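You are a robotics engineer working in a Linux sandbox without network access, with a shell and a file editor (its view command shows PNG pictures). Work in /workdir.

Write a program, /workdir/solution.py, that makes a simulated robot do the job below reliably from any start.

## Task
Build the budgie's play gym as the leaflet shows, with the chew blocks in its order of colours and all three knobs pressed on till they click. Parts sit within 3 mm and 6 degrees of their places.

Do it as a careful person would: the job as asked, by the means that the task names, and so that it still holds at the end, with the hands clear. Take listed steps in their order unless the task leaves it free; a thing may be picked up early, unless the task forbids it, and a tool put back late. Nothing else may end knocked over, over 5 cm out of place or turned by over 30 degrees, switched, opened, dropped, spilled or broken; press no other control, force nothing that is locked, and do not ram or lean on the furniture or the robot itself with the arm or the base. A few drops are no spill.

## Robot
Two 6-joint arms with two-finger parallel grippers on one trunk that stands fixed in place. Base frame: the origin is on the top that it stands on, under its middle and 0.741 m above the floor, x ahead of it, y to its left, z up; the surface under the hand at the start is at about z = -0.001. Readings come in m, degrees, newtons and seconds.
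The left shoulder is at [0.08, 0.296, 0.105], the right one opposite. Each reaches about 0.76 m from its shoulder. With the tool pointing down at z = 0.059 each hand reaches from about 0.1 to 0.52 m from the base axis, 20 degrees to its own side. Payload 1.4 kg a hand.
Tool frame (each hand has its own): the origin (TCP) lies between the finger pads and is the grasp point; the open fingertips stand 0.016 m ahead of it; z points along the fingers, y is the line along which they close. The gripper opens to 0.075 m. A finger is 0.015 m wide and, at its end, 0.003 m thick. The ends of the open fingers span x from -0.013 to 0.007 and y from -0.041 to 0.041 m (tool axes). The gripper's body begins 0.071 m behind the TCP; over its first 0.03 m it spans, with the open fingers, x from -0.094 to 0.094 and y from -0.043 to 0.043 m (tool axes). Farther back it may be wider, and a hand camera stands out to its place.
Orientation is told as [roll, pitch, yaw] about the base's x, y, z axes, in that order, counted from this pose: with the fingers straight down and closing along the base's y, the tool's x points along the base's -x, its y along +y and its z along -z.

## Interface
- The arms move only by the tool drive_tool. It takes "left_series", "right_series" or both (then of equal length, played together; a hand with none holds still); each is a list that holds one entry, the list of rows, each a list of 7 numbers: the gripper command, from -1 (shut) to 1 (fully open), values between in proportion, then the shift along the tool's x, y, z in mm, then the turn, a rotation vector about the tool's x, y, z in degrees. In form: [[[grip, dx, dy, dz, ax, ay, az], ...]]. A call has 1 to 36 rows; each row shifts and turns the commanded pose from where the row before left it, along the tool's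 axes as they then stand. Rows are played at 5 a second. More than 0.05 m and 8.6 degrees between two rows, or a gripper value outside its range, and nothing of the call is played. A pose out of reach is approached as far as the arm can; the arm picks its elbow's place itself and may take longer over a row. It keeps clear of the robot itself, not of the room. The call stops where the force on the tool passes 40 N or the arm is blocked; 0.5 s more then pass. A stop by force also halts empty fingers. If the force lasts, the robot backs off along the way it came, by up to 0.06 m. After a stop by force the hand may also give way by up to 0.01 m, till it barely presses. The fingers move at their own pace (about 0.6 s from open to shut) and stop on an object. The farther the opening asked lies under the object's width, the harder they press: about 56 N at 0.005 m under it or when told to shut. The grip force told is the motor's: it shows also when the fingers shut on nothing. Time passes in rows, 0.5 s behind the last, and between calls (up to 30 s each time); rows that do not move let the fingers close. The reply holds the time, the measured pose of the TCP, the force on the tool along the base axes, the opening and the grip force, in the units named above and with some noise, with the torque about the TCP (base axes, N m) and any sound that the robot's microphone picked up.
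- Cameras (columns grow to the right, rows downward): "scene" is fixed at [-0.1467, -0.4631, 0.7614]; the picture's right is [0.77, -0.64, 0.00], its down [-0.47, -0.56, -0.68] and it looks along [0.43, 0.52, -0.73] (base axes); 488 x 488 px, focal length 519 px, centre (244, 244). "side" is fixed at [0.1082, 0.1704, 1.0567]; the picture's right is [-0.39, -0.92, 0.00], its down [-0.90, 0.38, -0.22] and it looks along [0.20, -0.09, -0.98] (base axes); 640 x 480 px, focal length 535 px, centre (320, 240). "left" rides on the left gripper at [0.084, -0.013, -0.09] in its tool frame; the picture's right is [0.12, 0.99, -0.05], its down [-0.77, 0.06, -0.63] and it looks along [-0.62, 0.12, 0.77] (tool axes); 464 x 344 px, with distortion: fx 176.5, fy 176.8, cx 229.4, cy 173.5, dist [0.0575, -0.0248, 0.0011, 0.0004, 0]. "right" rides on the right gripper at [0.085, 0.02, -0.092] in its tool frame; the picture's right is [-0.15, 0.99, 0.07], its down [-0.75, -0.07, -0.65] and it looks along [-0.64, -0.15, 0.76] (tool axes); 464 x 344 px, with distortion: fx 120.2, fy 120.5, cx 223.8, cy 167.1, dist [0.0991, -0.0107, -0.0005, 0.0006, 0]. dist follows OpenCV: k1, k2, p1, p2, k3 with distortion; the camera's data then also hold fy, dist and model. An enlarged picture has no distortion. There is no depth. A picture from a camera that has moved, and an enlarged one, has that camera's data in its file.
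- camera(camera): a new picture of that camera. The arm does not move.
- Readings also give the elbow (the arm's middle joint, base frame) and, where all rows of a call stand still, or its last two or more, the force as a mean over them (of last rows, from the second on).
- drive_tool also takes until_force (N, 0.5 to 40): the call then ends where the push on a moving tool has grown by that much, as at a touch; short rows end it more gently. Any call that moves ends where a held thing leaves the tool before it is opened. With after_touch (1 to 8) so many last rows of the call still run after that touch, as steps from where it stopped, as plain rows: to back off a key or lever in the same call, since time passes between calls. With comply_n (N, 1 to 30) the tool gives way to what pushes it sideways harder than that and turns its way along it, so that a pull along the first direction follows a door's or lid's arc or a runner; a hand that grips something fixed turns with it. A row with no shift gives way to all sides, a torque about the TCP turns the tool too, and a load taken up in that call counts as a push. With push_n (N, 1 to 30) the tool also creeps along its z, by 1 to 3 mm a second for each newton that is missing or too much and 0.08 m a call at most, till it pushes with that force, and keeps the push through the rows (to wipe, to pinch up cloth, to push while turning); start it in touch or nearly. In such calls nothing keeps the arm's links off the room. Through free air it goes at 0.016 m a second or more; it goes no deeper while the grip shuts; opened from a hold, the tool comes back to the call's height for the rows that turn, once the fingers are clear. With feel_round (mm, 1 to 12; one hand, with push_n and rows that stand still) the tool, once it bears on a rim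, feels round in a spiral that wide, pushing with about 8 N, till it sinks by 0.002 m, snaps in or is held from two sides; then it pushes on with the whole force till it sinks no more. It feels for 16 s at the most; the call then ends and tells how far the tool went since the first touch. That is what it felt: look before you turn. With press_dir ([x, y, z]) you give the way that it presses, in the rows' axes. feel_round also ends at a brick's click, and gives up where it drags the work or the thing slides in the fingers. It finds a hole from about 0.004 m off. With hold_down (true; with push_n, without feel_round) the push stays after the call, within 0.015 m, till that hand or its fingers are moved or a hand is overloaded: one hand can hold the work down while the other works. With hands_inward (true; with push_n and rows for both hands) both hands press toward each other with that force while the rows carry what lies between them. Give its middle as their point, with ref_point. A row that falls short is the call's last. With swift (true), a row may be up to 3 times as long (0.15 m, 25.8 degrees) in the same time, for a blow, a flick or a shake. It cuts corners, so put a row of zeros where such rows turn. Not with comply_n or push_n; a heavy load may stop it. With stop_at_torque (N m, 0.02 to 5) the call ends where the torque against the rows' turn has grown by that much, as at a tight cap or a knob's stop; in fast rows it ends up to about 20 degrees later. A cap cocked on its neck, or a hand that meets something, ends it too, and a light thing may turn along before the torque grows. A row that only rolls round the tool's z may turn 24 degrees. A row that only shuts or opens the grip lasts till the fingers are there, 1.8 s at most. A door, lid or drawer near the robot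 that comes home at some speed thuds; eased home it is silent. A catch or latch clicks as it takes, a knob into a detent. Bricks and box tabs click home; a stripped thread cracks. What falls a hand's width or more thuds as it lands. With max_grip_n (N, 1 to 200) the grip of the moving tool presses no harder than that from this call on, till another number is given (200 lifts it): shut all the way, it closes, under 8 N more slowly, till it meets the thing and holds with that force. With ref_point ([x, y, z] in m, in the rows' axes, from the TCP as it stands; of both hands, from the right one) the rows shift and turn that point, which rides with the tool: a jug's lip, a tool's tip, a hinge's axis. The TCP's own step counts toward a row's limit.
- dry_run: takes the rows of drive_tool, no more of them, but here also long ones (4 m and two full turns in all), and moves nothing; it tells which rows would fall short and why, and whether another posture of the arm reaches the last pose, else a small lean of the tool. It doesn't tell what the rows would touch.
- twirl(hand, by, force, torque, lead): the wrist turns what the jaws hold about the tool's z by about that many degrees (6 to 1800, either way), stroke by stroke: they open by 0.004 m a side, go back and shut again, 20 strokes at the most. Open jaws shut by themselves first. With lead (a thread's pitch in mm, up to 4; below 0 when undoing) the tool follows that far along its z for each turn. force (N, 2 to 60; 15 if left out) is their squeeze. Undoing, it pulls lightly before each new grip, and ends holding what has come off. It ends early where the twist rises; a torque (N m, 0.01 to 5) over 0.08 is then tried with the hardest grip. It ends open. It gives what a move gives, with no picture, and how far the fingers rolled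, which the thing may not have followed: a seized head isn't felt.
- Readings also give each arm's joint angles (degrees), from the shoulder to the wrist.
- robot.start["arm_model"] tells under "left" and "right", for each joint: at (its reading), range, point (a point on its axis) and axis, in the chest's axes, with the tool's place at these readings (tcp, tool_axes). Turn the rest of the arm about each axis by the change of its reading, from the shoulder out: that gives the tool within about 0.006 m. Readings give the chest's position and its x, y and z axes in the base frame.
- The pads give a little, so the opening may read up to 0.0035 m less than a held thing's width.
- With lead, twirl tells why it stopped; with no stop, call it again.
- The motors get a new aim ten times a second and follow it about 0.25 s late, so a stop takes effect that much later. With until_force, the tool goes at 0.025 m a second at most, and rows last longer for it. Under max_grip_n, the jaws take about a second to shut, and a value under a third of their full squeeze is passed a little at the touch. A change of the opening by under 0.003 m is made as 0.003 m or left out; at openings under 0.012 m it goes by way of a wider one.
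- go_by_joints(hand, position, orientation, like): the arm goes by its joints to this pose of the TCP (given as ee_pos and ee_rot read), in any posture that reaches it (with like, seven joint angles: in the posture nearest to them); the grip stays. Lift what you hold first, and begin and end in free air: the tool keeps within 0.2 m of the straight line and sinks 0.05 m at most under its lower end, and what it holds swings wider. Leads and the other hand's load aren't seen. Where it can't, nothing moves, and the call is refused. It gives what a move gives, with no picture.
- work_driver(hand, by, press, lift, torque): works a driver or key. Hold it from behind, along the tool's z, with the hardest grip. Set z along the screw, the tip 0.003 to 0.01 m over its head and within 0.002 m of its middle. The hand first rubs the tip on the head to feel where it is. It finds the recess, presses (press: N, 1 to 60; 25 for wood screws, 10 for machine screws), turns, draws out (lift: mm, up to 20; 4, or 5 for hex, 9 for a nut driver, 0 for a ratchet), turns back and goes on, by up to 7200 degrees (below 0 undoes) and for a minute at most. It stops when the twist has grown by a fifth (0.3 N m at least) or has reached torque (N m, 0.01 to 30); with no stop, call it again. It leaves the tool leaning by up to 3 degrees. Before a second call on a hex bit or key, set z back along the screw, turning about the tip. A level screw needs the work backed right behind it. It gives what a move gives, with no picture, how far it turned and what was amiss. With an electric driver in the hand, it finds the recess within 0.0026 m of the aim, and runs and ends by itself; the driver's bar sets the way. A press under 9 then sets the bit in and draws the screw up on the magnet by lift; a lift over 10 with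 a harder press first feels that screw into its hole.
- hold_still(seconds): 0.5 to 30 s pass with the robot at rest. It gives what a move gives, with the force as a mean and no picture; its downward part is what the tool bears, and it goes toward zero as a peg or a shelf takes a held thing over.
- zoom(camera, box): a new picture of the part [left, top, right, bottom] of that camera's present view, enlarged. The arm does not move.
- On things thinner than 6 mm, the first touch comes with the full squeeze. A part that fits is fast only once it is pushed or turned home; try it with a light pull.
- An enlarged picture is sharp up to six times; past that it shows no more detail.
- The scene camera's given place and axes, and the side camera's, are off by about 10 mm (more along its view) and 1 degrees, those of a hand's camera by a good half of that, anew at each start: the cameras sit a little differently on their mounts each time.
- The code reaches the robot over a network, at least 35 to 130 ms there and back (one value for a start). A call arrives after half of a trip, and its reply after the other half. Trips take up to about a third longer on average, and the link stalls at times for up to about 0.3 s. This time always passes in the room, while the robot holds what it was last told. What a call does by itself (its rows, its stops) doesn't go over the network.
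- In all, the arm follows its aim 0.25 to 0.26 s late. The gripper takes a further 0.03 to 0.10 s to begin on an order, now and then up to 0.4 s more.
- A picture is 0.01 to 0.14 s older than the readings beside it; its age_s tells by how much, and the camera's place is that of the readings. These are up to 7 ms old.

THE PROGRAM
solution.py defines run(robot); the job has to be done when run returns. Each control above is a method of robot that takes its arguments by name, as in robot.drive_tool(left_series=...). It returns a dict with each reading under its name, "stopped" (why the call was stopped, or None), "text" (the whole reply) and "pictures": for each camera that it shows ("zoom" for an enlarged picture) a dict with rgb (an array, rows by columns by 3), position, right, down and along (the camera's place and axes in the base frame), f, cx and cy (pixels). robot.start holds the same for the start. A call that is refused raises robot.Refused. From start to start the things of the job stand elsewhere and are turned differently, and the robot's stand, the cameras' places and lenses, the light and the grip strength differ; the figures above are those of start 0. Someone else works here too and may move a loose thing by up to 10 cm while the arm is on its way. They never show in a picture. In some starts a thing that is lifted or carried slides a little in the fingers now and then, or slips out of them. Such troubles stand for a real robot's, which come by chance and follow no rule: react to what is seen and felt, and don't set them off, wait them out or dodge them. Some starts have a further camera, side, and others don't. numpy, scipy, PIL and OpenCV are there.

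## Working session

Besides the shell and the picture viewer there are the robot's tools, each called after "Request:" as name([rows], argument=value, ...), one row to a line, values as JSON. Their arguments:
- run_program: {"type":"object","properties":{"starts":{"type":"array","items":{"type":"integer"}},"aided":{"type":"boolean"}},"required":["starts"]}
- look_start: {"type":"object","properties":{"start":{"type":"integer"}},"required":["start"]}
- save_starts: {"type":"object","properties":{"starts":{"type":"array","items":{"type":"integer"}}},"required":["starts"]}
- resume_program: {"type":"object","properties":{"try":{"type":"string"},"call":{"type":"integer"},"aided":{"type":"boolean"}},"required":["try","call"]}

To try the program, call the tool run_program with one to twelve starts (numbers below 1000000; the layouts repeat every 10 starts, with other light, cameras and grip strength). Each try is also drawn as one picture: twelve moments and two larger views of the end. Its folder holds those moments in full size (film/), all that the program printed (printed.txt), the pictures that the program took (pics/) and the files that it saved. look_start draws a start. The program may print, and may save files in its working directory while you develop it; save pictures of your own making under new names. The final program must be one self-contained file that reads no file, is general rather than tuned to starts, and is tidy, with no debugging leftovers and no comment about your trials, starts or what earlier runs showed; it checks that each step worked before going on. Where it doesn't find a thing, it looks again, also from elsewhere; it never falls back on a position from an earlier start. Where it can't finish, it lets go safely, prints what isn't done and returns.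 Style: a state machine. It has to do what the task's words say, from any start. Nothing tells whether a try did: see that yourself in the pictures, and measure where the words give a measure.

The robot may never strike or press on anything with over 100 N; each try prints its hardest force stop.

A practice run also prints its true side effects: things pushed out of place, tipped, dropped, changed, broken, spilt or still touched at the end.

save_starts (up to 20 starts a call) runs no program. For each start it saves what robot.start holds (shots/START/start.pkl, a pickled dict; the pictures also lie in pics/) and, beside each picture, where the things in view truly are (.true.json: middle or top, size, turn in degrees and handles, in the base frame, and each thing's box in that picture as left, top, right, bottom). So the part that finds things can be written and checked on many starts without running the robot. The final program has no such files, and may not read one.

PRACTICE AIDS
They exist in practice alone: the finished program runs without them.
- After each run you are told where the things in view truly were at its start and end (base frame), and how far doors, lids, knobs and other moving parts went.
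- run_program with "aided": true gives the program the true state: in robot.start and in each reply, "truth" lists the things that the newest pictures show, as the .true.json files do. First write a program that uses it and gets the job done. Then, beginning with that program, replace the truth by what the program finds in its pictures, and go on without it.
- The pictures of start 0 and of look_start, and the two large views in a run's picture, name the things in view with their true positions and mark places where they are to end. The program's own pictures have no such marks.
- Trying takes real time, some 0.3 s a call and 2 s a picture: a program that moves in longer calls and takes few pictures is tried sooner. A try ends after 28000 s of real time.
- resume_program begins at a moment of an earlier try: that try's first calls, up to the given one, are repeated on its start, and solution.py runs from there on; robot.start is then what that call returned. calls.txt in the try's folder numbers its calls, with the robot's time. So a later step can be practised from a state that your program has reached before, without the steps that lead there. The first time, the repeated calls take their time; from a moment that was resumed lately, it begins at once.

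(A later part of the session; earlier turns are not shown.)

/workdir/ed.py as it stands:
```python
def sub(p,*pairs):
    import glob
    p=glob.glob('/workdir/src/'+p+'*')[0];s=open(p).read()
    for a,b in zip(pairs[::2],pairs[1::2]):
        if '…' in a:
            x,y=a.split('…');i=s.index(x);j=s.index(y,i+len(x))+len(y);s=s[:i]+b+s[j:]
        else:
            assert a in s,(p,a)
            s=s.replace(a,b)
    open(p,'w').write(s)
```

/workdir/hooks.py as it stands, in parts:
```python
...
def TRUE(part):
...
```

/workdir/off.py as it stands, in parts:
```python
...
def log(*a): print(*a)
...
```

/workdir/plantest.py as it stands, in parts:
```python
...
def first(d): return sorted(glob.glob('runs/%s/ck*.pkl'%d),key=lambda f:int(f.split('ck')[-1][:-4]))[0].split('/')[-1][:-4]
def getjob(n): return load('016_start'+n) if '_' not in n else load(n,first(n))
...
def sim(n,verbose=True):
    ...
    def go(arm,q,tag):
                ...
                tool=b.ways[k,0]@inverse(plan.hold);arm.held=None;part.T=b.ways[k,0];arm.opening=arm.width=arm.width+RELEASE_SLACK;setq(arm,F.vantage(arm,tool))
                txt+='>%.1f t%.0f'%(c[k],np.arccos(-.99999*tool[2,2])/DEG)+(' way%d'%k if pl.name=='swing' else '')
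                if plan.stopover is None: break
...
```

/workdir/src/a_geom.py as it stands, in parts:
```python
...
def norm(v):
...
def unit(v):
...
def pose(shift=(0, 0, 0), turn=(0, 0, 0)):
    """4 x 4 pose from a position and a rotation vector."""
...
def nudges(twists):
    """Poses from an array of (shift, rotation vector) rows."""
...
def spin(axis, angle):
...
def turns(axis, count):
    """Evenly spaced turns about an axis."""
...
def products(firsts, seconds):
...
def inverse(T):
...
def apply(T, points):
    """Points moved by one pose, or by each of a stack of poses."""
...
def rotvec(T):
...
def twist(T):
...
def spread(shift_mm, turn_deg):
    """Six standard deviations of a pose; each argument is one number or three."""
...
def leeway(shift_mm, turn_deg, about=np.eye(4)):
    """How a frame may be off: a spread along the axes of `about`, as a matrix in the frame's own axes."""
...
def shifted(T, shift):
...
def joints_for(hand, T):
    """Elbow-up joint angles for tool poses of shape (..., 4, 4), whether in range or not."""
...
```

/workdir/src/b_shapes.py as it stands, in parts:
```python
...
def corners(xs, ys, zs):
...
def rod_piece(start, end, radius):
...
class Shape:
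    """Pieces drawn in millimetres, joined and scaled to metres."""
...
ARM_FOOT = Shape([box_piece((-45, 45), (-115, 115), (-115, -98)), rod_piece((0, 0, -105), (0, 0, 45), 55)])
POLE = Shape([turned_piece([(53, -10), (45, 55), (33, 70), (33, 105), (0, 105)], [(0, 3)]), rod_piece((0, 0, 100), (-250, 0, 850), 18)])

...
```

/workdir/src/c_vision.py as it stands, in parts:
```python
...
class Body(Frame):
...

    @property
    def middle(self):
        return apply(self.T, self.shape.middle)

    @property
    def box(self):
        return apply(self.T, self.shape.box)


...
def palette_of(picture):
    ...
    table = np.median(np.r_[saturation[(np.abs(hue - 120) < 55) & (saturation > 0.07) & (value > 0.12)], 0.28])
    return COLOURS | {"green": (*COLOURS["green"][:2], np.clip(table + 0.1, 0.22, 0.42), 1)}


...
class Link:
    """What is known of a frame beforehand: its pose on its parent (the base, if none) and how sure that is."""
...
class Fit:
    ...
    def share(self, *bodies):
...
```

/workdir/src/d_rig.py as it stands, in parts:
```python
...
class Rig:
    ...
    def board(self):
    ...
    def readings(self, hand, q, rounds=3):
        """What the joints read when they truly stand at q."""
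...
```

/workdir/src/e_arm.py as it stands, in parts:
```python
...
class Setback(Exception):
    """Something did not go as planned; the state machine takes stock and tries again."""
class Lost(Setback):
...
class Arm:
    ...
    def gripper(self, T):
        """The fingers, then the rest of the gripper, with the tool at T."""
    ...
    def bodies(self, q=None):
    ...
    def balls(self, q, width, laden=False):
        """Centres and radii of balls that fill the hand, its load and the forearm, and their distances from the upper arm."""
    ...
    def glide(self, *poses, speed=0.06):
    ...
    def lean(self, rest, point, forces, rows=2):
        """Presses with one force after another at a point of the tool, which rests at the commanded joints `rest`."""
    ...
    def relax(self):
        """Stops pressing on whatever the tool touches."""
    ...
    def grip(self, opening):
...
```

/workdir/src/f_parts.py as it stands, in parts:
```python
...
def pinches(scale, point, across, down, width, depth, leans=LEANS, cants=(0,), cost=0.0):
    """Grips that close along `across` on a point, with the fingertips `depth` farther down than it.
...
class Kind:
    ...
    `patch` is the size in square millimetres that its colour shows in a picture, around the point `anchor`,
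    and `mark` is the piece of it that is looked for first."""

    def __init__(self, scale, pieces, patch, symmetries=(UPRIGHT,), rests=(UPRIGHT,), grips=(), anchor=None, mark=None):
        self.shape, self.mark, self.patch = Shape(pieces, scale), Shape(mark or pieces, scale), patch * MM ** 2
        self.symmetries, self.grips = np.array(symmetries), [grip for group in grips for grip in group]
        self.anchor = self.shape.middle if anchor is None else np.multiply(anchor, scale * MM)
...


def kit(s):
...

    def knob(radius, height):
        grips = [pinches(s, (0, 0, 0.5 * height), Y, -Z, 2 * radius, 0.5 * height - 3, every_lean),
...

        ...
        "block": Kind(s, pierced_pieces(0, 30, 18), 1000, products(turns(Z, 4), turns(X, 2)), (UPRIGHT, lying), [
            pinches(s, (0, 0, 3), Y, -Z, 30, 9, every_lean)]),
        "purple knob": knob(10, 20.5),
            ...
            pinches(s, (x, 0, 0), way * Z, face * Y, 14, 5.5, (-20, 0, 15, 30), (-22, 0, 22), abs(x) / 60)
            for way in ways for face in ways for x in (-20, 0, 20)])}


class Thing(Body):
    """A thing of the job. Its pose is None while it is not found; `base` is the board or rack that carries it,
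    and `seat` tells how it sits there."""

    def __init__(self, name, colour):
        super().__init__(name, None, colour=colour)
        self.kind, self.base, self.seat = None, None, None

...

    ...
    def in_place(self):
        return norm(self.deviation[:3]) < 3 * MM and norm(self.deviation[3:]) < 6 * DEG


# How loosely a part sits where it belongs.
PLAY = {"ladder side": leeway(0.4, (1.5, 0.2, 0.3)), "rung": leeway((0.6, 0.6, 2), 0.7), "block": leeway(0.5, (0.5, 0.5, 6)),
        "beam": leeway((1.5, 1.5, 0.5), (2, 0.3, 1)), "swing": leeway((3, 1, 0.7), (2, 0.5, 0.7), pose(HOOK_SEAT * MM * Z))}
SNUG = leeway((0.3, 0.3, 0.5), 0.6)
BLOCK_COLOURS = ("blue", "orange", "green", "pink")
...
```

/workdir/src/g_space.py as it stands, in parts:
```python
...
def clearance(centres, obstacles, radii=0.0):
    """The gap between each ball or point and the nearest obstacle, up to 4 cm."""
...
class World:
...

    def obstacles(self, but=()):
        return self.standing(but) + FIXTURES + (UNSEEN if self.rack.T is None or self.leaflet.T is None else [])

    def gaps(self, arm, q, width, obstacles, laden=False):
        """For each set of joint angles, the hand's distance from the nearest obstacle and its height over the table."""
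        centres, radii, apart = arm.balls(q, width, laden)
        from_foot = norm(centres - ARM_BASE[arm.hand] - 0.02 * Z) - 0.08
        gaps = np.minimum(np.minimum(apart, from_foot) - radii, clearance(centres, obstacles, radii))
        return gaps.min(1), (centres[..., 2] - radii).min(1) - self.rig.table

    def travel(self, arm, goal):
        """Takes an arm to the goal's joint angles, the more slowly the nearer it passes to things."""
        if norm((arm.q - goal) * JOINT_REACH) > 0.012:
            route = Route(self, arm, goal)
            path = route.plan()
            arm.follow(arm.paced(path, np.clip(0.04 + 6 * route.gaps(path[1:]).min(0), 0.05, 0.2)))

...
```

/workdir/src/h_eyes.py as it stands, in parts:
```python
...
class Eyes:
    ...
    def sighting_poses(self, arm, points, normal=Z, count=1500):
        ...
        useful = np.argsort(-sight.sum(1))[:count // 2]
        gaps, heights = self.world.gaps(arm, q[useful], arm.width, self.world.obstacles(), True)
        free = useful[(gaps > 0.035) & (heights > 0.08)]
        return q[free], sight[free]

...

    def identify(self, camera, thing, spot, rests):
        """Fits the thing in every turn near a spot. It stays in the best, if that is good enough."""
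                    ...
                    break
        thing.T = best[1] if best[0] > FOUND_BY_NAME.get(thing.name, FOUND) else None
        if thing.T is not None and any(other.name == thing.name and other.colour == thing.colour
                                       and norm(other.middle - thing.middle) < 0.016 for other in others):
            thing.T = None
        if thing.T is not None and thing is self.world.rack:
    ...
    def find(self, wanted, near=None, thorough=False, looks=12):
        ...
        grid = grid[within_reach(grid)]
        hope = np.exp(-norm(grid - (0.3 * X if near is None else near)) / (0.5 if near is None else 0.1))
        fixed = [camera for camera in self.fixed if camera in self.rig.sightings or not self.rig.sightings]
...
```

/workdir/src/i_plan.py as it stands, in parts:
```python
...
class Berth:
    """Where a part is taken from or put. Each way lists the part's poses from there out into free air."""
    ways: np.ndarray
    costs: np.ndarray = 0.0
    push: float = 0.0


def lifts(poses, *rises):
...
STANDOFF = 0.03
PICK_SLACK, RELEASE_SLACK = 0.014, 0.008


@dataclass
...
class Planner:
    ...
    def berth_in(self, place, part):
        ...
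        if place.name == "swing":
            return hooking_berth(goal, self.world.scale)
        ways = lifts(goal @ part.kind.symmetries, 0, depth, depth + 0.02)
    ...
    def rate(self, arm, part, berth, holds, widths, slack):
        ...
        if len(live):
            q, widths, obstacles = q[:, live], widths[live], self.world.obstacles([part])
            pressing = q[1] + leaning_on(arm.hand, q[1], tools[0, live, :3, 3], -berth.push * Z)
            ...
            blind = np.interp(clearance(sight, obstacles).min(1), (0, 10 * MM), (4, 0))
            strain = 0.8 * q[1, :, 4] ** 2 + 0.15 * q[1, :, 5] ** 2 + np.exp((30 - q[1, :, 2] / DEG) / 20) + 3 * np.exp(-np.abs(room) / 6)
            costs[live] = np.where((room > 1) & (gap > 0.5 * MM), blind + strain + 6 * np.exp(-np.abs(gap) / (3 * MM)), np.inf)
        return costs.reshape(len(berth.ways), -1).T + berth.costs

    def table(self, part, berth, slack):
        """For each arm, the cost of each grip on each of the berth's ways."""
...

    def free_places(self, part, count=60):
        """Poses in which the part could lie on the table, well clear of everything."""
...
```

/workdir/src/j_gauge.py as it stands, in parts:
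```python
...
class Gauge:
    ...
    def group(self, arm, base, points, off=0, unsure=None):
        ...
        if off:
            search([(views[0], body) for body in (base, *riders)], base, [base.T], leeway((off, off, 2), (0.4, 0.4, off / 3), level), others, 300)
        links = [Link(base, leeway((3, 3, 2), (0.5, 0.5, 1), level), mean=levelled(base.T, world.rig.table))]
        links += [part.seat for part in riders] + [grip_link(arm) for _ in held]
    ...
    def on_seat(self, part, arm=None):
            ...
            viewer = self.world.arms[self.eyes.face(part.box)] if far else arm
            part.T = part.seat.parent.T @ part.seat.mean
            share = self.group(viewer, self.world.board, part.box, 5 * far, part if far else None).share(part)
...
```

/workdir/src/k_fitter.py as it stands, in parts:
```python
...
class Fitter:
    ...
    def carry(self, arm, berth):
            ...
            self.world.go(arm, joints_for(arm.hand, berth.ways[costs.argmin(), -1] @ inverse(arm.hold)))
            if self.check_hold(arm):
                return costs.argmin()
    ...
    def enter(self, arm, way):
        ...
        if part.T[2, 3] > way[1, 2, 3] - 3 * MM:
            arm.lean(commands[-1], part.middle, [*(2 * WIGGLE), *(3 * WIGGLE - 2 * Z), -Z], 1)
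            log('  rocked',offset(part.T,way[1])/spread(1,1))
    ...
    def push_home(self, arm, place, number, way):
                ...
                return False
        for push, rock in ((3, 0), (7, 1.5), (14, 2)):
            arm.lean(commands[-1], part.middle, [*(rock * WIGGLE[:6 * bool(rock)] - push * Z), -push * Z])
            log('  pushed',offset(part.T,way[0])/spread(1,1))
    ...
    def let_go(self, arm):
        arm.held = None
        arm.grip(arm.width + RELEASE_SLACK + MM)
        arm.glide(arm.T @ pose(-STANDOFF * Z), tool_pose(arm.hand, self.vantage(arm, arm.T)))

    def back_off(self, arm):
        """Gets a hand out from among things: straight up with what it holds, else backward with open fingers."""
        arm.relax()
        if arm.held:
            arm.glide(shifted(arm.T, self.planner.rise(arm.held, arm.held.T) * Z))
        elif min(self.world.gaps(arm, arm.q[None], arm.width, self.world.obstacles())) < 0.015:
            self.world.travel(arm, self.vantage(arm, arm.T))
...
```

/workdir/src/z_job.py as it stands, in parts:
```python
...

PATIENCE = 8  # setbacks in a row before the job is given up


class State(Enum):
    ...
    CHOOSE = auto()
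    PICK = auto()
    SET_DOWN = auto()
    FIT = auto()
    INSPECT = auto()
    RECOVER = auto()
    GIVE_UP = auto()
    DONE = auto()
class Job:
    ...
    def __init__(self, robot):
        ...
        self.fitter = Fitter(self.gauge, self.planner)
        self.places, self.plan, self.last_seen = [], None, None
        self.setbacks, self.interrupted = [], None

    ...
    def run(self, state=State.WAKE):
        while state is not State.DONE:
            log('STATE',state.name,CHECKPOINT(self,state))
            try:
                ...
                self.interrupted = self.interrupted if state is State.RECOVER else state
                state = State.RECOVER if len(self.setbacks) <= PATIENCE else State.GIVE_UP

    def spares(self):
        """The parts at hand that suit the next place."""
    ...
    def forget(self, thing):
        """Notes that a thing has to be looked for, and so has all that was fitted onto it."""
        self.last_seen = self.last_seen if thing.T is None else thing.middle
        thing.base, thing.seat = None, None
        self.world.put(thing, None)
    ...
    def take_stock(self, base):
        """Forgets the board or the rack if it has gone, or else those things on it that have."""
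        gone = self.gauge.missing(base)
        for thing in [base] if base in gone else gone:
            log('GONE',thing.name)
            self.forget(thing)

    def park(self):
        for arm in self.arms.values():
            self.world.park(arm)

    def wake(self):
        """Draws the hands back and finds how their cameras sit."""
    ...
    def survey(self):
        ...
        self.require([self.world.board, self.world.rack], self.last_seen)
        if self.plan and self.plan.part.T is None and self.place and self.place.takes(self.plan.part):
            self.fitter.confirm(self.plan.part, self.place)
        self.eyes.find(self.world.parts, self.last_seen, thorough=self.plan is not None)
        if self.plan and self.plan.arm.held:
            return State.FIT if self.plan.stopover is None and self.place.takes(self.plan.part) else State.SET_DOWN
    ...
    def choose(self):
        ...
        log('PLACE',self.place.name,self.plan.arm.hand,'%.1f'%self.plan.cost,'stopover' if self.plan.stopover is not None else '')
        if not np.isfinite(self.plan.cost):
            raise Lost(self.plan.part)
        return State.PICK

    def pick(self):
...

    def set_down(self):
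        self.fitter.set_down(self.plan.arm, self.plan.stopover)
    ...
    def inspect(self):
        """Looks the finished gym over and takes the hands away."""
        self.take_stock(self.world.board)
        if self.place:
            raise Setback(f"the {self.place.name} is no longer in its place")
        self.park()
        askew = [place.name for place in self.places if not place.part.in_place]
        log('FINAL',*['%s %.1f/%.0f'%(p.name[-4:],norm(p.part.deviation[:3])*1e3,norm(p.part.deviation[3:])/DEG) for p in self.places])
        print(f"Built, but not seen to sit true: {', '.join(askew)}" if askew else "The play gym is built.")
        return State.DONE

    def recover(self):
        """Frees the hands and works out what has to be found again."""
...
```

View /workdir/v/a.png

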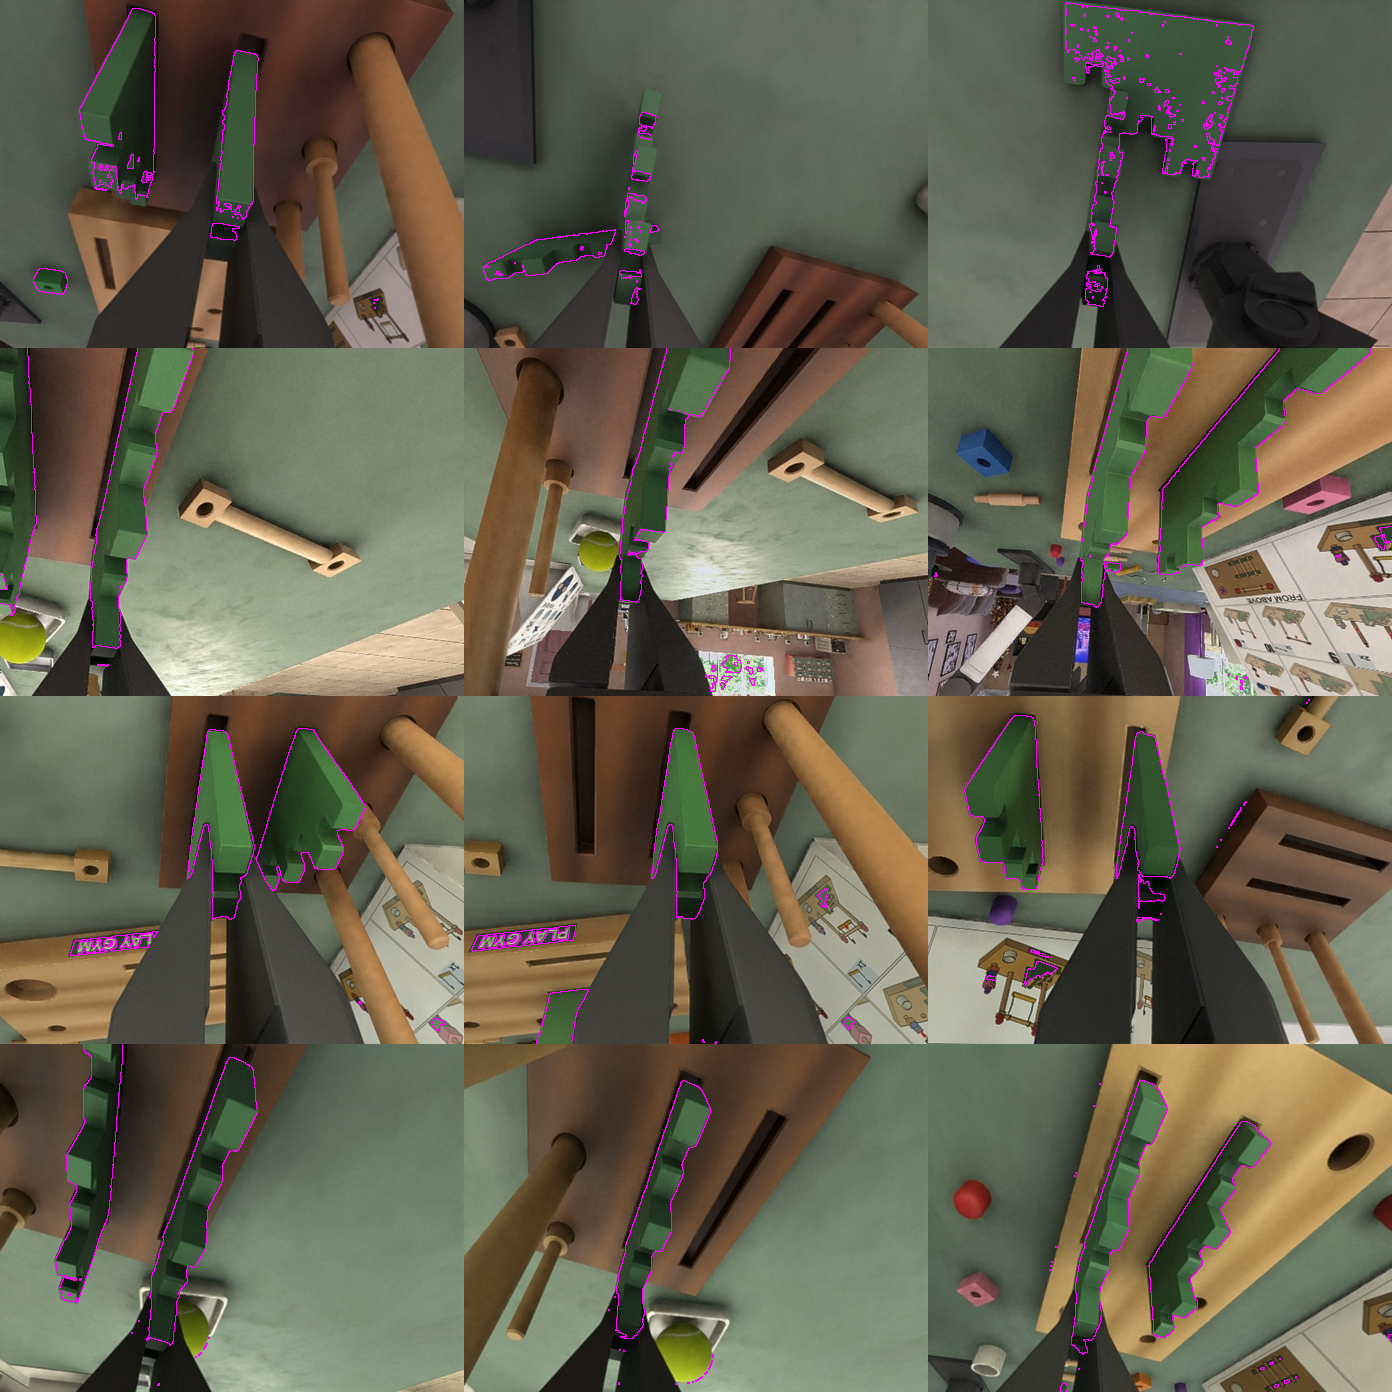

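```bash
cd /workdir && python3 - <<'E'
from ed import sub
sub('c','np.clip(table + 0.1, 0.22, 0.42)','np.clip(table + 0.08, 0.2, 0.42)')
sub('f','''    and `seat` tells how it sits there."""''','''    and `seat` tells how it sits there. `missed_at` lists where it was expected and not seen."""''',
'self.kind, self.base, self.seat = None, None, None','self.kind, self.base, self.seat, self.missed_at = None, None, None, []')
sub('b','POLE = Shape(','SHOULDER_SWEEP = Shape([rod_piece((0, 0, -15), (0, 0, 85), 78)])\nPOLE = Shape(')
sub('g','''        """For each set of joint angles, the hand's distance from the nearest obstacle and its height over the table."""…self.rig.table
''','''        """For each set of joint angles, the hand's distance from the nearest obstacle and its height over the table.
        The robot keeps clear of itself by its readings, so near its own body those count as well."""
        centres, radii, apart = arm.balls(q, width, laden)
        from_foot = norm(centres - ARM_BASE[arm.hand] - 0.02 * Z) - 0.08
        gaps = np.minimum(np.minimum(apart, from_foot) - radii, clearance(centres, obstacles, radii)).min(1)
        robot = FIXTURES + [Body("shoulder", SHOULDER_SWEEP, pose(ARM_BASE[self.other(arm).hand]))]
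        near = clearance(centres, robot, radii).min(1) < 0.035
        if near.any():
            as_read, sizes, _ = arm.balls(self.rig.readings(arm.hand, q[near], 1), np.broadcast_to(width, len(q))[near])
            gaps[near] = np.minimum(gaps[near], clearance(as_read, robot, sizes).min(1) - 5 * MM)
        return gaps, (centres[..., 2] - radii).min(1) - self.rig.table
''',
'''    def obstacles(self, but=()):
        return self.standing(but) + FIXTURES + (UNSEEN if self.rack.T is None or self.leaflet.T is None else [])
''','''    def obstacles(self, but=()):
        return self.standing(but) + FIXTURES + (UNSEEN if self.rack.T is None or self.leaflet.T is None else [])

    def surroundings(self, arm, but=()):
        """The obstacles for an arm while the other one rests."""
        return self.obstacles(but) + self.other(arm).bodies(self.rest[self.other(arm).hand])
''')
sub('h','arm.width, self.world.obstacles(), True)\n        free','arm.width, self.world.surroundings(arm), True)\n        free',
'''        thing.T = best[1] if best[0] > FOUND_BY_NAME…            thing.T = None
''','''        thing.T = best[1]
        if best[0] <= self.proof_needed(thing, others):
            thing.T = None
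''',
'    def identify(self','''    def proof_needed(self, thing, others):
        """The share of its outline that a thing must show to count as found at its pose."""
        twins = [other for other in others if (other.name, other.colour) == (thing.name, thing.colour)]
        if any(norm(twin.middle - thing.middle) < 0.016 for twin in twins) or thing in self.world.parts and clearance(thing.middle, others) < 0:
            return 1
        misses = sum(norm(point - thing.middle) < 0.03 for point in thing.missed_at)
        return FOUND_BY_NAME.get(thing.name, FOUND + 0.07 * min(misses, 2))

    def identify(self''',
'hope = np.exp(-norm(grid - (0.3 * X if near is None else near)) / (0.5 if near is None else 0.1))',
'hope = np.exp(-norm(grid - 0.3 * X) / 0.5) + (0 if near is None else 20 * np.exp(-norm(grid - near) / 0.1))')
sub('i','''    """Where a part is taken from or put. Each way lists the part's poses from there out into free air."""''',
'''    """Where a part is taken from or put. Each way lists the part's poses from there out into free air,
    and the hand may stray from it by about `stray`."""''',
'    push: float = 0.0\n','    push: float = 0.0\n    stray: float = 3 * MM\n',
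'def hooking_berth(…in angles]))\n','''def tightness(gaps, stray):
    """What it costs to pass things so closely."""
    return 2 * stray / MM * np.exp(-np.maximum(gaps, -2 * MM) / stray)


def hooking_berth(goal, scale, swing, obstacles):
    """The ways to hang the swing: held out to one side, its hooks go round the beam, then it is let down.
    From the ladder's side they first pass under the beam."""
    to_hooks, stray = pose(HOOK_SEAT * scale * MM * Z), 6 * MM
    over_the_beam, onward = ((0, 2), (1, 13), (6, 21), (15, 23)), {1: ((24, 15), (24, -4), (13, -24)), -1: ((23, 22), (29, 20), (35, 18))}
    angles = [(side, first, last) for side in onward for first in (30, 40, 50, 58, 66, 76) for last in (10, 20, 30, 40, 50) if last <= first]
    ways = np.array([[goal @ to_hooks @ spin(X, -side * angle * DEG) @ pose(np.r_[0, shift] * scale * MM) @ inverse(to_hooks) for angle, shift in (
        (last, (0, 0)), ((first + last) / 2, (0, 1)), *((first, shift) for shift in over_the_beam + onward[side]))] for side, first, last in angles])
    gaps = clearance(apply(ways, swing.shape.skin), obstacles).min((1, 2))
    return Berth(ways, np.where(gaps > stray, (np.array(angles)[:, 2] / 18) ** 2 + tightness(gaps, stray), np.inf), stray=stray)
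''',
'return hooking_berth(goal, self.world.scale)','return hooking_berth(goal, self.world.scale, part, self.world.obstacles([part, place.under.part]))',
'q[:, live], widths[live], self.world.obstacles([part])','q[:, live], widths[live], self.world.surroundings(arm, [part])',
'''            strain = 0.8…np.inf)
''','''            strain = 0.8 * q[1, :, 4] ** 2 + 0.15 * q[1, :, 5] ** 2 + np.exp((30 - q[1, :, 2] / DEG) / 20)
            cramp = np.interp(room, (0, 2, 4, 8, 20), (12, 5, 2.2, 0.8, 0))
            possible = (room > -0.5) & (gap > -MM) if part is arm.held else (room > 1) & (gap > 0.5 * MM)
            costs[live] = np.where(possible, blind + strain + cramp + tightness(gap, berth.stray), np.inf)
''',
'    def free_places(self','''    def shove(self, part):
        """An arm and four poses of its tool, from free air to the stroke's end, that push a part to where it has more room."""
        skin, obstacles, offers = apply(part.T, part.shape.skin), self.world.obstacles([part]), []
        tilts = nudges(np.c_[np.zeros((15, 3)), corners((-15, 0, 15), (-30, -15, 0, 15, 30), [0]) * DEG])
        tools = products(turns(Z, 12) @ spin(Y, np.pi), tilts) @ pose(-0.016 * Z)
        for way in turns(Z, 16)[:, :3, 0]:
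            room = clearance(skin + np.linspace(0, STROKE, 6)[:, None, None] * way, obstacles).min(1)
            if room.min() < min(room[0], 6 * MM) - MM:
                continue
            behind = np.r_[part.middle[:2], skin[:, 2].min() + 6 * MM] + (((skin - part.middle) @ way).min() - 0.008) * way
            poses = np.array([shifted(tools, behind + step * way + up * Z) for step, up in ((-0.01, 0.03), (-0.01, 0), (STROKE / 2, 0), (STROKE, 0))])
            for arm in self.world.arms.values():
                q = joints_for(arm.hand, poses)
                live = np.flatnonzero(arm.room(q).min(0) > 2 * DEG)
                if len(live):
                    gaps = np.min([self.world.gaps(arm, q[k, live], SHOVING_WIDTH, self.world.surroundings(arm, [part] * (k > 1)))[0] for k in range(4)], 0)
                    cost = tightness(gaps.max(), 4 * MM) - 50 * room[-1] - way @ unit(0.3 * X - part.middle)
                    offers += [(cost, arm, poses[:, live[gaps.argmax()]])] * int(gaps.max() > MM)
        if not offers:
            raise Lost(part)
        return min(offers, key=lambda offer: offer[0])[1:]

    def free_places(self''',
'PICK_SLACK, RELEASE_SLACK = 0.014, 0.008\n','PICK_SLACK, RELEASE_SLACK = 0.014, 0.008\nSTROKE, SHOVING_WIDTH = 0.05, 0.008\n')
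sub('k','''    def check_hold(self, arm, views=()):…4 * DEG
''','''    def shove(self, part):
        """Pushes a part that can't be gripped where it lies a little way over the table."""
        arm, poses = self.planner.shove(part)
        on_part, arm.opening = inverse(part.T) @ poses, SHOVING_WIDTH
        self.world.go(arm, self.vantage(arm, poses[1]))
        self.sight(arm, part, 6)
        arm.glide(*part.T @ on_part[:2])
        arm.glide(*part.T @ on_part[2:], speed=0.04)
        stroke = unit(poses[-1, :3, 3] - poses[-2, :3, 3])
        arm.glide(shifted(arm.T, -0.01 * stroke), shifted(arm.T, 0.04 * Z - 0.01 * stroke))
        part.T = shifted(part.T, STROKE * stroke)

    def check_hold(self, arm, views=()):
        """Measures the held part, and tells whether it is seen and whether it still sits about as it did."""
        before = arm.hold
        seen = self.gauge.hold(arm, views)
        log('  hold',seen,twist(arm.hold@inverse(before))/spread(1,1))
        return seen, norm(rotvec(arm.hold @ inverse(before))) < 4 * DEG
''',
'            if self.check_hold(arm):','            if self.check_hold(arm)[1]:',
'''        may_rock = …in the fingers")
''','''        needed = [below.part for below in place.supports if off or "knob" in place.name]
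        if fit.share(self.world.board, *self.world.riders(self.world.board)) < 0.5 or any(map(fit.lacks, needed)):
            raise Lost(self.world.board)
        if fit.share(part) < 0.66 and not all(self.check_hold(arm, [view for view, body in fit.pairs if body is part])):
            raise Setback(f"the {part.name} is not seen to sit in the fingers as it did")
''',
'[*(2 * WIGGLE), *(3 * WIGGLE - 2 * Z), -Z]','[*(2 * WIGGLE), *(3 * WIGGLE[::-1] - 2 * Z), -Z]',
'''        for push, rock in ((3, 0), (7, 1.5), (14, 2)):
            arm.lean(commands[-1], part.middle, [*(rock * WIGGLE[:6 * bool(rock)] - push * Z), -push * Z])''',
'''        for push, rock in ((3, WIGGLE[:0]), (7, 1.5 * WIGGLE), (14, 2 * WIGGLE[::-1])):
            arm.lean(commands[-1], part.middle, [*(rock - push * Z), -push * Z])''',
'''        arm.held = None
        arm.grip(arm.width + RELEASE_SLACK + MM)
''','''        """Opens the fingers as far as they have room, and draws them away."""
        widths = arm.width + MM + RELEASE_SLACK * np.array([1, 1.7, 2.5])
        gaps = self.world.gaps(arm, np.tile(arm.q, (3, 1)), widths, self.world.obstacles())[0]
        arm.held = None
        arm.grip(widths[gaps > min(gaps[0] - 0.1 * MM, 5 * MM)].max())
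''',
'''        """Gets a hand out from among things: straight up with what it holds, else backward with open fingers."""
        arm.relax()
        if arm.held:
            arm.glide(shifted(arm.T, self.planner.rise(arm.held, arm.held.T) * Z))
        elif min(''','''        """Gets a hand out from among things: backward with open fingers, or straight up with any part but the swing,
        whose hooks could catch on the beam."""
        arm.relax()
        if arm.held and arm.held.name != "swing":
            arm.glide(shifted(arm.T, self.planner.rise(arm.held, arm.held.T) * Z))
        elif not arm.held and min(''')
sub('j','leeway((off, off, 2), (0.4, 0.4, off / 3), level)','leeway((off, off, 2), (0.7, 0.7, off / 3), level)','leeway((3, 3, 2), (0.5, 0.5, 1), level)','leeway((3, 3, 2), 1, level)')
sub('z','PATIENCE = 8  # setbacks in a row before the job is given up\n','PATIENCE = 8  # setbacks in a row before the job is given up\nMOST_STEPS = 300\n',
'    PICK = auto()\n','    SHOVE = auto()\n    PICK = auto()\n',
'''        while state is not State.DONE:
            log(''','''        for _ in range(MOST_STEPS):
            if state is State.DONE:
                return
            log(''',
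'''else State.GIVE_UP
''','''else State.GIVE_UP
        self.give_up()
''',
'''        self.last_seen = self.last_seen if thing.T is None else thing.middle
''','''        if thing.T is not None:
            self.last_seen = thing.middle
            thing.missed_at.append(thing.middle)
''',
'''        """Forgets the board or the rack if it has gone…            self.forget(thing)
''','''        """Forgets the board or the rack if it has gone, or else those things on it that have.
        Returns the parts that weren't seen but must be there, since others rest on them."""
        unseen, proven = self.gauge.missing(base), []
        for place in reversed(self.places):
            if place.part and (place.part not in unseen or place.part in proven):
                proven += [below.part for below in place.supports]
        for thing in [base] if base in unseen else [thing for thing in unseen if thing not in proven]:
            log('GONE',thing.name)
            self.forget(thing)
        return [thing for thing in unseen if thing in proven]
''',
'''        if self.plan and self.plan.part.T is None and self.place and self.place.takes(self.plan.part):
            self.fitter.confirm(self.plan.part, self.place)
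''','''        if self.plan and self.plan.part.T is None and self.place and self.place.takes(self.plan.part):
            if norm((self.last_seen - goal_of(self.world, self.place)[:3, 3])[:2]) < 0.08:
                self.fitter.confirm(self.plan.part, self.place)
''',
'''        if not np.isfinite(self.plan.cost):
            raise Lost(self.plan.part)
        return State.PICK
''','''        fumbling = self.interrupted is State.PICK and len(self.setbacks) in (3, 6)
        if not self.plan.part.base and (fumbling or not np.isfinite(self.plan.cost)):
            return State.SHOVE
        if not np.isfinite(self.plan.cost):
            raise Lost(self.plan.part.base)
        return State.PICK

    def shove(self):
        self.interrupted = None
        self.fitter.shove(self.plan.part)
        self.last_seen, self.plan.part.T = self.plan.part.middle, None
        return State.SURVEY
''',
'''        self.take_stock(self.world.board)
        if self.place:''','''        unseen = self.take_stock(self.world.board)
        if self.place:''','if not place.part.in_place]','if place.part in unseen or not place.part.in_place]',
'self.places, self.plan, self.last_seen = [], None, None','self.places, self.plan, self.last_seen = [], None, None')
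E
cat pt.sh; cat > t6.py <<'E'
__name__='x';exec(open('plantest.py').read())
job=getjob('031_start157');w=job.world;P=job.planner
part=[p for p in w.parts if p.colour=='blue'][0];pl=[p for p in job.places if p.colour=='blue'][0]
for p in job.places[:6]: p.part=[x for x in w.parts if p.takes(x)][0];p.part.T=goal_of(w,p)
t=time.time();plan=P.plan(part,P.berth_in(pl,part),0);print(plan.cost,time.time()-t)
t=time.time();arm,poses=P.shove(part);print(arm.hand,poses[:,:3,3]*1e3,joints_for(arm.hand,poses)/DEG,time.time()-t)
print(w.gaps(arm,joints_for(arm.hand,poses),0.008,w.surroundings(arm,[part]))[0]*1e3)
E
python3 t6.py
```

```text
(timeout 560 python3 plantest.py 025_start14{0,1,2,3,4} > p1.txt 2>&1 &  timeout 560 python3 plantest.py 025_start14{5,6,7,8} 139 > p2.txt 2>&1; wait); cat p1.txt p2.txt
inf 0.03014826774597168
right [[-22.6 -90.1  53.2]
 [-22.6 -90.1  23.2]
 [ 12.4 -90.1  23.2]
 [ 37.4 -90.1  23.2]] [[135.9 -18.  141.8  45.5  18.4 -75.9]
 [135.9 -14.5 146.9  36.9  18.4 -75.9]
 [127.4 -21.7 151.6  36.7  16.7 -84.6]
 [119.9 -26.5 154.4  36.8  14.8 -92.1]] 0.6644916534423828
[17.6 14.4  7.1 13.5]
```

```bash
cd /workdir && cat > pt.sh <<'E'
(timeout 560 python3 plantest.py 031_start15{0,1,2,3,4} > p1.txt 2>&1 &  timeout 560 python3 plantest.py 031_start15{5,6,7,8,9} > p2.txt 2>&1; wait); cat p1.txt p2.txt
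E
sed -i "s/(' way%d'%k if pl.name=='swing' else '')/(' ang%.0f,%.0f gap%.0f'%(*[rotvec(inverse(w.board.T)@b.ways[k,i])[0]\/DEG for i in (-1,0)],1e3*w.gaps(arm,joints_for(arm.hand,b.ways[k]@inverse(plan.hold)),0.022,w.obstacles([part]))[0].min()) if pl.name=='swing' and plan.stopover is None else '')/" plantest.py; ./pt.sh
```

```text
== 031_start150 [42, 2, 0] [0.2 1.1] [2.4 1.4] block: r 7.7 t22>6.4 t22 (0s) | beam: l 10.6 t10>2.0 t9 VIA l 2.7 t31>0.7 t31 (1s) | swing: r 15.9 t3>1.1 t4 VIA l 10.6 t30>9.3 t56 ang-66,-40 gap14 (5s)
== 031_start151 [33, 1, 0] [0.2 1.1] [2.6 1.3] cup: l inf t90 (0s) | block: r 6.9 t23>2.6 t22 (1s) | swing: r 11.7 t16>10.1 t42 ang-66,-50 gap14 (4s)
== 031_start152 [41, 0, 0] [0.2 1.1] [1.  1.5] swing: r 12.3 t30>10.3 t48 ang-66,-50 gap14 (2s)
== 031_start153 [41, 0, 0] [0.1 1.1] [0.4 1.7] swing: r 11.1 t30>9.2 t56 ang-66,-40 gap16 (2s)
== 031_start154 [45, 1, 0] [0.2 1.1] [3.8 1.7] beam: l 10.2 t20>1.0 t20 VIA l 4.3 t18>1.4 t18 (2s) | swing: r 13.4 t15>0.9 t15 VIA l 8.3 t20>6.7 t71 ang-66,-20 gap8 (6s)
== 031_start155 [45, 3, 0] [0.3 1.1] [4.9 1.5] side: l 7.7 t11>2.1 t11 (0s) | block: r 10.1 t33>0.7 t33 VIA r 1.9 t20>1.5 t20 (1s) | beam: l 13.5 t20>2.3 t21 VIA l 2.3 t30>0.8 t30 (6s) | swing: r 16.2 t4>1.3 t4 VIA l 11.1 t30>10.0 t48 ang-66,-50 gap14 (7s)
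== 031_start156 [48, 1, 0] [0.2 1.1] [3.1 1.4] side: l 5.3 t20>0.2 t20 VIA r 1.8 t0>0.5 t0 (1s) | side: l 5.3 t10>0.4 t10 VIA r 0.4 t10>0.2 t10 (1s) | block: r 6.6 t45>0.7 t45 VIA r 1.3 t38>0.7 t38 (1s) | beam: l 9.4 t14>1.2 t13 VIA r 3.0 t31>0.9 t31 (1s) | swing: r 11.4 t30>9.0 t56 ang-66,-40 gap15 (5s)
== 031_start157 [41, 1, 0] [0.2 1.1] [2.6 1.4] block: l inf t34 (0s) | swing: r 15.9 t16>0.8 t15 VIA l 11.3 t24>7.0 t50 ang-66,-20 gap8 (6s)
== 031_start158 [40, 0, 0] [0.1 1.1] [0.4 1.4] beam: l 7.2 t17>4.6 t18 (0s) | swing: r 13.3 t30>11.9 t48 ang-66,-50 gap14 (2s)
== 031_start159 [43, 2, 0] [0.2 1.1] [2.2 1.4] swing: r 15.6 t30>1.4 t30 VIA l 10.1 t4>8.6 t70 ang-66,-20 gap12 (6s)
```

```bash
cd /workdir && python3 - <<'E'
from ed import sub
sub('f','''    and `mark` is the piece of it that is looked for first."""''','''    `mark` is the piece of it that is looked for first, and `touches` are the grips that set it true once it is fitted."""''',
'grips=(), anchor=None, mark=None):','grips=(), touches=(), anchor=None, mark=None):',
'self.symmetries, self.grips = np.array(symmetries), [grip for group in grips for grip in group]','self.symmetries, self.grips, self.touches = np.array(symmetries), sum(grips, []), sum(touches, [])',
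'''            pinches(s, (0, 0, 3), Y, -Z, 30, 9, every_lean)]),''','''            pinches(s, (0, 0, 3), Y, -Z, 30, 9, every_lean)], [pinches(s, (0, 0, 0), Y, -Z, 30, 9, slanting)]),''',
'''for x in (-20, 0, 20)])}''','''for x in (-20, 0, 20)], touches=[
            pinches(s, (wire * WIRE_SPAN, HOOK_RADIUS, z), way * X, -Z, 2 * WIRE_RADIUS, 8.5, slanting)
            for way in ways for wire in ways for z in (63, 70)])}''',
'    def knob(radius','    slanting = (-75, -60, -45, -30, 30, 45, 53, 62, 75)\n\n    def knob(radius',
'75, 90)\n\n    slanting','75, 90)\n    slanting',
'''    @property
    def deviation(self):''','''    @property
    def home(self):
        return self.seat.parent.T @ self.seat.mean

    @property
    def deviation(self):''',
'''< 6 * DEG
''','''< 6 * DEG

    @property
    def needs_truing(self):
        """Whether it is a block that has turned on its post, or the swing and has slid along its beam."""
        return self.name == "block" and abs(self.deviation[5]) > 4.3 * DEG or self.name == "swing" and abs(self.deviation[0]) > 1.7 * MM
''')
sub('j','part.T = part.seat.parent.T @ part.seat.mean','part.T = part.home')
sub('i','''    def table(self, part, berth, slack):…for grip in part.kind.grips])
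''','''    def table(self, part, berth, slack, grips=None):
        """For each arm, the cost of each grip on each of the berth's ways."""
        grips = grips or part.kind.grips
        holds, widths = inverse(np.array([grip.T for grip in grips])), np.array([grip.width for grip in grips])
''',
'    def shove(self','''    def touch(self, part):
        """The easiest way to get the fingers round a fitted part."""
        costs = self.table(part, Berth(lifts(part.home @ part.kind.symmetries, 0), stray=5 * MM), TOUCH_SLACK, part.kind.touches)
        a, g, k = np.unravel_index(costs.argmin(), costs.shape)
        grip = part.kind.touches[g]
        return Plan(costs[a, g, k], self.world.arms[HANDS[a]], part, grip, inverse(part.kind.symmetries[k] @ grip.T))

    def shove(self''',
'PICK_SLACK, RELEASE_SLACK = 0.014, 0.008','PICK_SLACK, RELEASE_SLACK, TOUCH_SLACK = 0.014, 0.008, 0.022')
sub('k','    def set_down(self','''    def set_true(self, part):
        """Squares a block by closing the fingers on it, or slides the swing along its beam by closing them on one wire
        just so far that it stands where it belongs."""
        plan = self.planner.touch(part)
        if plan.cost > 12:
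            raise Setback(f"there is no room to set the {part.name} true")
        arm, to_tool = plan.arm, inverse(plan.hold)
        slid = (plan.hold @ inverse(part.home) @ part.T @ to_tool)[1, 3] * (part.name == "swing")
        arm.opening = opening = min(plan.grip.width + TOUCH_SLACK + 2 * abs(slid), WIDE_OPEN)
        to_tool = to_tool @ pose(-np.sign(slid) * 3 * MM * Y)
        self.world.go(arm, self.vantage(arm, part.home @ to_tool))
        self.sight(arm, part, 5)
        if not part.needs_truing:
            return
        for back in (STANDOFF, 0):
            arm.glide(part.home @ to_tool @ pose(-back * Z))
            self.sight(arm, part, 1.5)
        aside = (inverse(arm.T) @ part.home @ inverse(plan.hold))[1, 3]
        log('  truing',part.deviation/spread(1,1),slid*1e3,aside*1e3,twist(inverse(part.home@to_tool)@arm.T)/spread(1,1),TRUE(part))
        arm.grip(plan.grip.width + 2 * np.sign(slid) * aside if slid else plan.grip.width - 2 * MM)
        log('  width',arm.width*1e3,arm.opening*1e3)
        arm.grip(opening)
        self.withdraw(arm)

    def set_down(self''',
'''        arm.grip(widths[gaps > min(gaps[0] - 0.1 * MM, 5 * MM)].max())
''','''        arm.grip(widths[gaps > min(gaps[0] - 0.1 * MM, 5 * MM)].max())
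        self.withdraw(arm)

    def withdraw(self, arm):
''')
sub('z','    RECOVER = auto()\n','    SET_TRUE = auto()\n    RECOVER = auto()\n',
'self.setbacks, self.interrupted = [], None','self.setbacks, self.interrupted, self.trued = [], None, []',
'''is no longer in its place")
''','''is no longer in its place")
        if untrue := [place.part for place in self.places if place.part.needs_truing and self.trued.count(place.part) < 3]:
            self.trued.append(untrue[0])
            return State.SET_TRUE
''',
'    def recover(self','''    def set_true(self):
        self.fitter.set_true(self.trued[-1])
        return State.INSPECT

    def recover(self''')
E
cat > t6.py <<'E'
__name__='x';exec(open('plantest.py').read())
for n in range(150,160):
    job=getjob('031_start%d'%n);w=job.world;P=job.planner
    for p in job.places:
        p.part=part=[x for x in w.parts if p.takes(x) and x.base is not w.board][0];part.T=goal_of(w,p);part.base=w.board;part.seat=Link(part,SNUG,w.board)
    o=[]
    for p in job.places:
        if p.part.kind.touches:
            plan=P.touch(p.part);T=p.part.T@inverse(plan.hold);q=joints_for(plan.arm.hand,np.array([T,T@pose(-.03*Z)]))
            o.append('%s %.1f t%.0f g%.0f'%(plan.arm.hand[0],plan.cost,np.arccos(-T[2,2])/DEG,1e3*w.gaps(plan.arm,q,plan.grip.width+.022,w.obstacles([p.part]))[0].min()))
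    print(n,' | '.join(o),(inverse(w.board.T)@T)[:3,2],(inverse(w.board.T)@T)[:3,0],plan.grip.T[:3,3]*1e3)
E
python3 t6.py
```

```text
150 r 2.0 t62 g9 | r 1.9 t45 g9 | r 1.8 t30 g9 | r 1.8 t30 g9 | r 7.9 t75 g2 [ 0.  -1.  -0.3] [ 0.   0.3 -1. ] [39.7 19.2 67.8]
151 r 3.7 t45 g5 | r 3.6 t30 g5 | r 3.1 t62 g6 | r 1.6 t62 g10 | l inf t75 g-3 [ 0.   1.  -0.3] [0.  0.3 1. ] [36.7 -2.6 61.3]
152 r 1.1 t53 g11 | r 1.1 t45 g11 | r 1.1 t45 g11 | r 1.1 t53 g11 | l inf t75 g-16 [-0.   1.  -0.3] [0.  0.3 1. ] [36.9 -2.5 61.6]
153 r 1.5 t62 g11 | r 1.3 t45 g11 | r 1.3 t30 g11 | r 1.3 t30 g11 | l inf t75 g-8 [ 0.   1.  -0.3] [0.  0.3 1. ] [41.3  0.4 68.2]
154 r 1.2 t62 g11 | r 1.2 t45 g11 | r 1.2 t45 g11 | r 1.2 t53 g11 | l inf t75 g-21 [-0.   1.  -0.3] [0.  0.3 1. ] [39.  -1.1 64.8]
155 l 3.8 t45 g5 | l 3.8 t53 g5 | r 3.4 t30 g5 | l 3.1 t30 g7 | l inf t75 g-16 [ 0.   1.  -0.3] [0.  0.3 1. ] [36.9 -2.5 61.7]
156 r 5.6 t30 g11 | r 1.6 t45 g9 | r 1.6 t30 g9 | r 1.6 t30 g9 | l inf t75 g-12 [ 0.   1.  -0.3] [0.  0.3 1. ] [40.  -0.4 66.3]
157 r 1.6 t62 g11 | r 1.4 t45 g11 | r 1.4 t45 g11 | r 1.4 t45 g11 | r 11.3 t75 g2 [-0.   1.  -0.3] [-0.   0.3  1. ] [-38.6  -1.4  64.1]
158 r 1.4 t53 g11 | r 1.3 t45 g11 | r 1.3 t45 g11 | r 1.3 t45 g11 | l inf t75 g-15 [ 0.   1.  -0.3] [0.  0.3 1. ] [37.8 -1.9 63. ]
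159 l 8.0 t45 g1 | l 1.7 t53 g9 | l 1.7 t53 g9 | l 1.7 t62 g9 | l inf t75 g-12 [ 0.   1.  -0.3] [0.  0.3 1. ] [39.7 -0.6 65.9]
```

```bash
cd /workdir && python3 - <<'E'
from ed import sub
sub('b','def swing_pieces():','''def wire_at(x, heights):
    """Points on one of the swing's wires under its hook."""
    return np.stack(np.broadcast_arrays(x, np.interp(heights, WIRE_BENDS, (0, HOOK_RADIUS)), heights), -1)


def swing_pieces():''','(0, 43), (HOOK_RADIUS, 63), *hook','(0, WIRE_BENDS[0]), (HOOK_RADIUS, WIRE_BENDS[1]), *hook',
'WIRE_SPAN = 86, 87, 9.4, 1.4, 39','WIRE_SPAN, WIRE_BENDS = 86, 87, 9.4, 1.4, 39, (43, 63)')
sub('f','''            pinches(s, (wire * WIRE_SPAN…(63, 70)])}''','''            pinches(s, wire_at(0, z), way * X, -Z, 36, 12, slanting, cost=(64 - z) / 7) for way in ways for z in (46, 52, 58, 64)])}''')
sub('i','''part.kind.touches)
        a, g''','''part.kind.touches)
        costs += np.array([[grip.cost] for grip in part.kind.touches])
        a, g''','TOUCH_SLACK, part.kind','PICK_SLACK, part.kind','PICK_SLACK, RELEASE_SLACK, TOUCH_SLACK = 0.014, 0.008, 0.022','PICK_SLACK, RELEASE_SLACK = 0.014, 0.008')
sub('k','    def set_true(self, part):…        self.withdraw(arm)\n','''    def set_true(self, part):
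        """Squares a block by closing the fingers on it, or slides the swing along its beam: between its wires
        the fingers open just so far that one of them pushes a wire to where it belongs."""
        plan = self.planner.touch(part)
        if plan.cost > 14:
            raise Setback(f"there is no room to set the {part.name} true")
        arm, way = plan.arm, -np.sign(part.deviation[0]) * (part.name == "swing")
        to_tool, opening = pose(2 * MM * way * X) @ inverse(plan.hold), plan.grip.width + PICK_SLACK + 2 * way * part.deviation[0]
        arm.opening = opening
        self.world.go(arm, self.vantage(arm, part.home @ to_tool))
        self.sight(arm, part, 5)
        if not part.needs_truing:
            return
        for back in (STANDOFF, 0, 0):
            arm.glide(part.home @ to_tool @ pose(-back * Z))
            self.sight(arm, part, 1.5)
        log('  truing',part.deviation/spread(1,1),twist(inverse(part.home@to_tool)@arm.T)/spread(1,1),TRUE(part))
        if way:
            wire = apply(part.home, wire_at(way * (WIRE_SPAN - WIRE_RADIUS), np.arange(20, 80)) * self.world.scale * MM)
            arm.grip(arm.width + 2 * clearance(wire, arm.gripper(arm.T)[:2], -FINGER_MARGIN).min())
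        else:
            arm.grip(plan.grip.width - 2 * MM)
        log('  width',arm.width*1e3,arm.opening*1e3)
        arm.grip(opening)
        self.withdraw(arm)
''')
sub('e','margin=0.7 * MM)','margin=FINGER_MARGIN)','WIDE_OPEN = 0.075\n','WIDE_OPEN, FINGER_MARGIN = 0.075, 0.7 * MM\n')
E
sed -i 's/plan.grip.width+.022/plan.grip.width+.014/' t6.py; python3 t6.py; grep "STATE CHOOSE\|PLACE" runs/031_start153/log.txt | tail -5
```

```text
150 r 3.2 t53 g7 | r 3.0 t45 g7 | r 2.7 t30 g7 | r 2.7 t30 g7 | l 18.0 t45 g13 [-0.   0.7 -0.7] [0.  0.7 0.7] [ 0.  -2.6 49.5]
151 r 3.1 t45 g7 | r 2.7 t30 g7 | r 2.7 t30 g7 | r 2.7 t30 g7 | l inf t75 g-8 [ 0.   1.  -0.3] [0.  0.3 1. ] [ 0.  -3.8 43.6]
152 r 3.0 t53 g7 | l 2.7 t30 g7 | l 2.8 t30 g7 | r 2.6 t30 g7 | l inf t75 g-39 [-0.   1.  -0.3] [0.  0.3 1. ] [ 0.  -3.7 43.8]
153 r 3.5 t62 g7 | r 3.0 t45 g7 | r 2.7 t30 g7 | r 2.8 t30 g7 | r 16.0 t60 g2 [-0.   0.9 -0.5] [-0.   0.5  0.9] [ 0.   6.1 61. ]
154 r 3.0 t53 g7 | l 2.9 t45 g7 | l 2.6 t30 g7 | l 2.7 t30 g7 | l inf t75 g-20 [-0.   1.  -0.3] [0.  0.3 1. ] [ 0.  -2.3 46. ]
155 l 3.6 t45 g6 | l 3.4 t53 g7 | r 2.6 t30 g7 | r 2.6 t30 g7 | l inf t75 g-14 [ 0.   1.  -0.3] [0.  0.3 1. ] [ 0.  -3.6 43.9]
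156 r 7.4 t30 g7 | r 2.8 t45 g7 | r 2.6 t30 g7 | r 2.6 t30 g7 | l inf t75 g-14 [ 0.   1.  -0.3] [0.  0.3 1. ] [ 0.  -1.7 47. ]
157 r 3.3 t53 g7 | r 2.8 t30 g7 | r 2.8 t30 g7 | r 2.8 t30 g7 | l inf t75 g-17 [-0.   1.  -0.3] [-0.   0.3  1. ] [ 0.  -2.6 45.5]
158 r 3.2 t53 g7 | l 2.7 t30 g7 | l 2.7 t30 g7 | l 2.7 t30 g7 | l inf t75 g-15 [ 0.   1.  -0.3] [0.  0.3 1. ] [ 0.  -3.1 44.8]
159 l 8.3 t45 g1 | l 2.8 t45 g7 | l 2.7 t30 g7 | l 2.7 t30 g7 | l inf t75 g-15 [ 0.   1.  -0.3] [0.  0.3 1. ] [ 0.  -1.9 46.7]
 901  858.0 STATE CHOOSE ck901
 901  858.0 PLACE red knob right 2.6 
 952  903.0 STATE CHOOSE ck952
 952  903.0 PLACE swing right 6.8 
1192 1169.6 STATE CHOOSE ck1192
```

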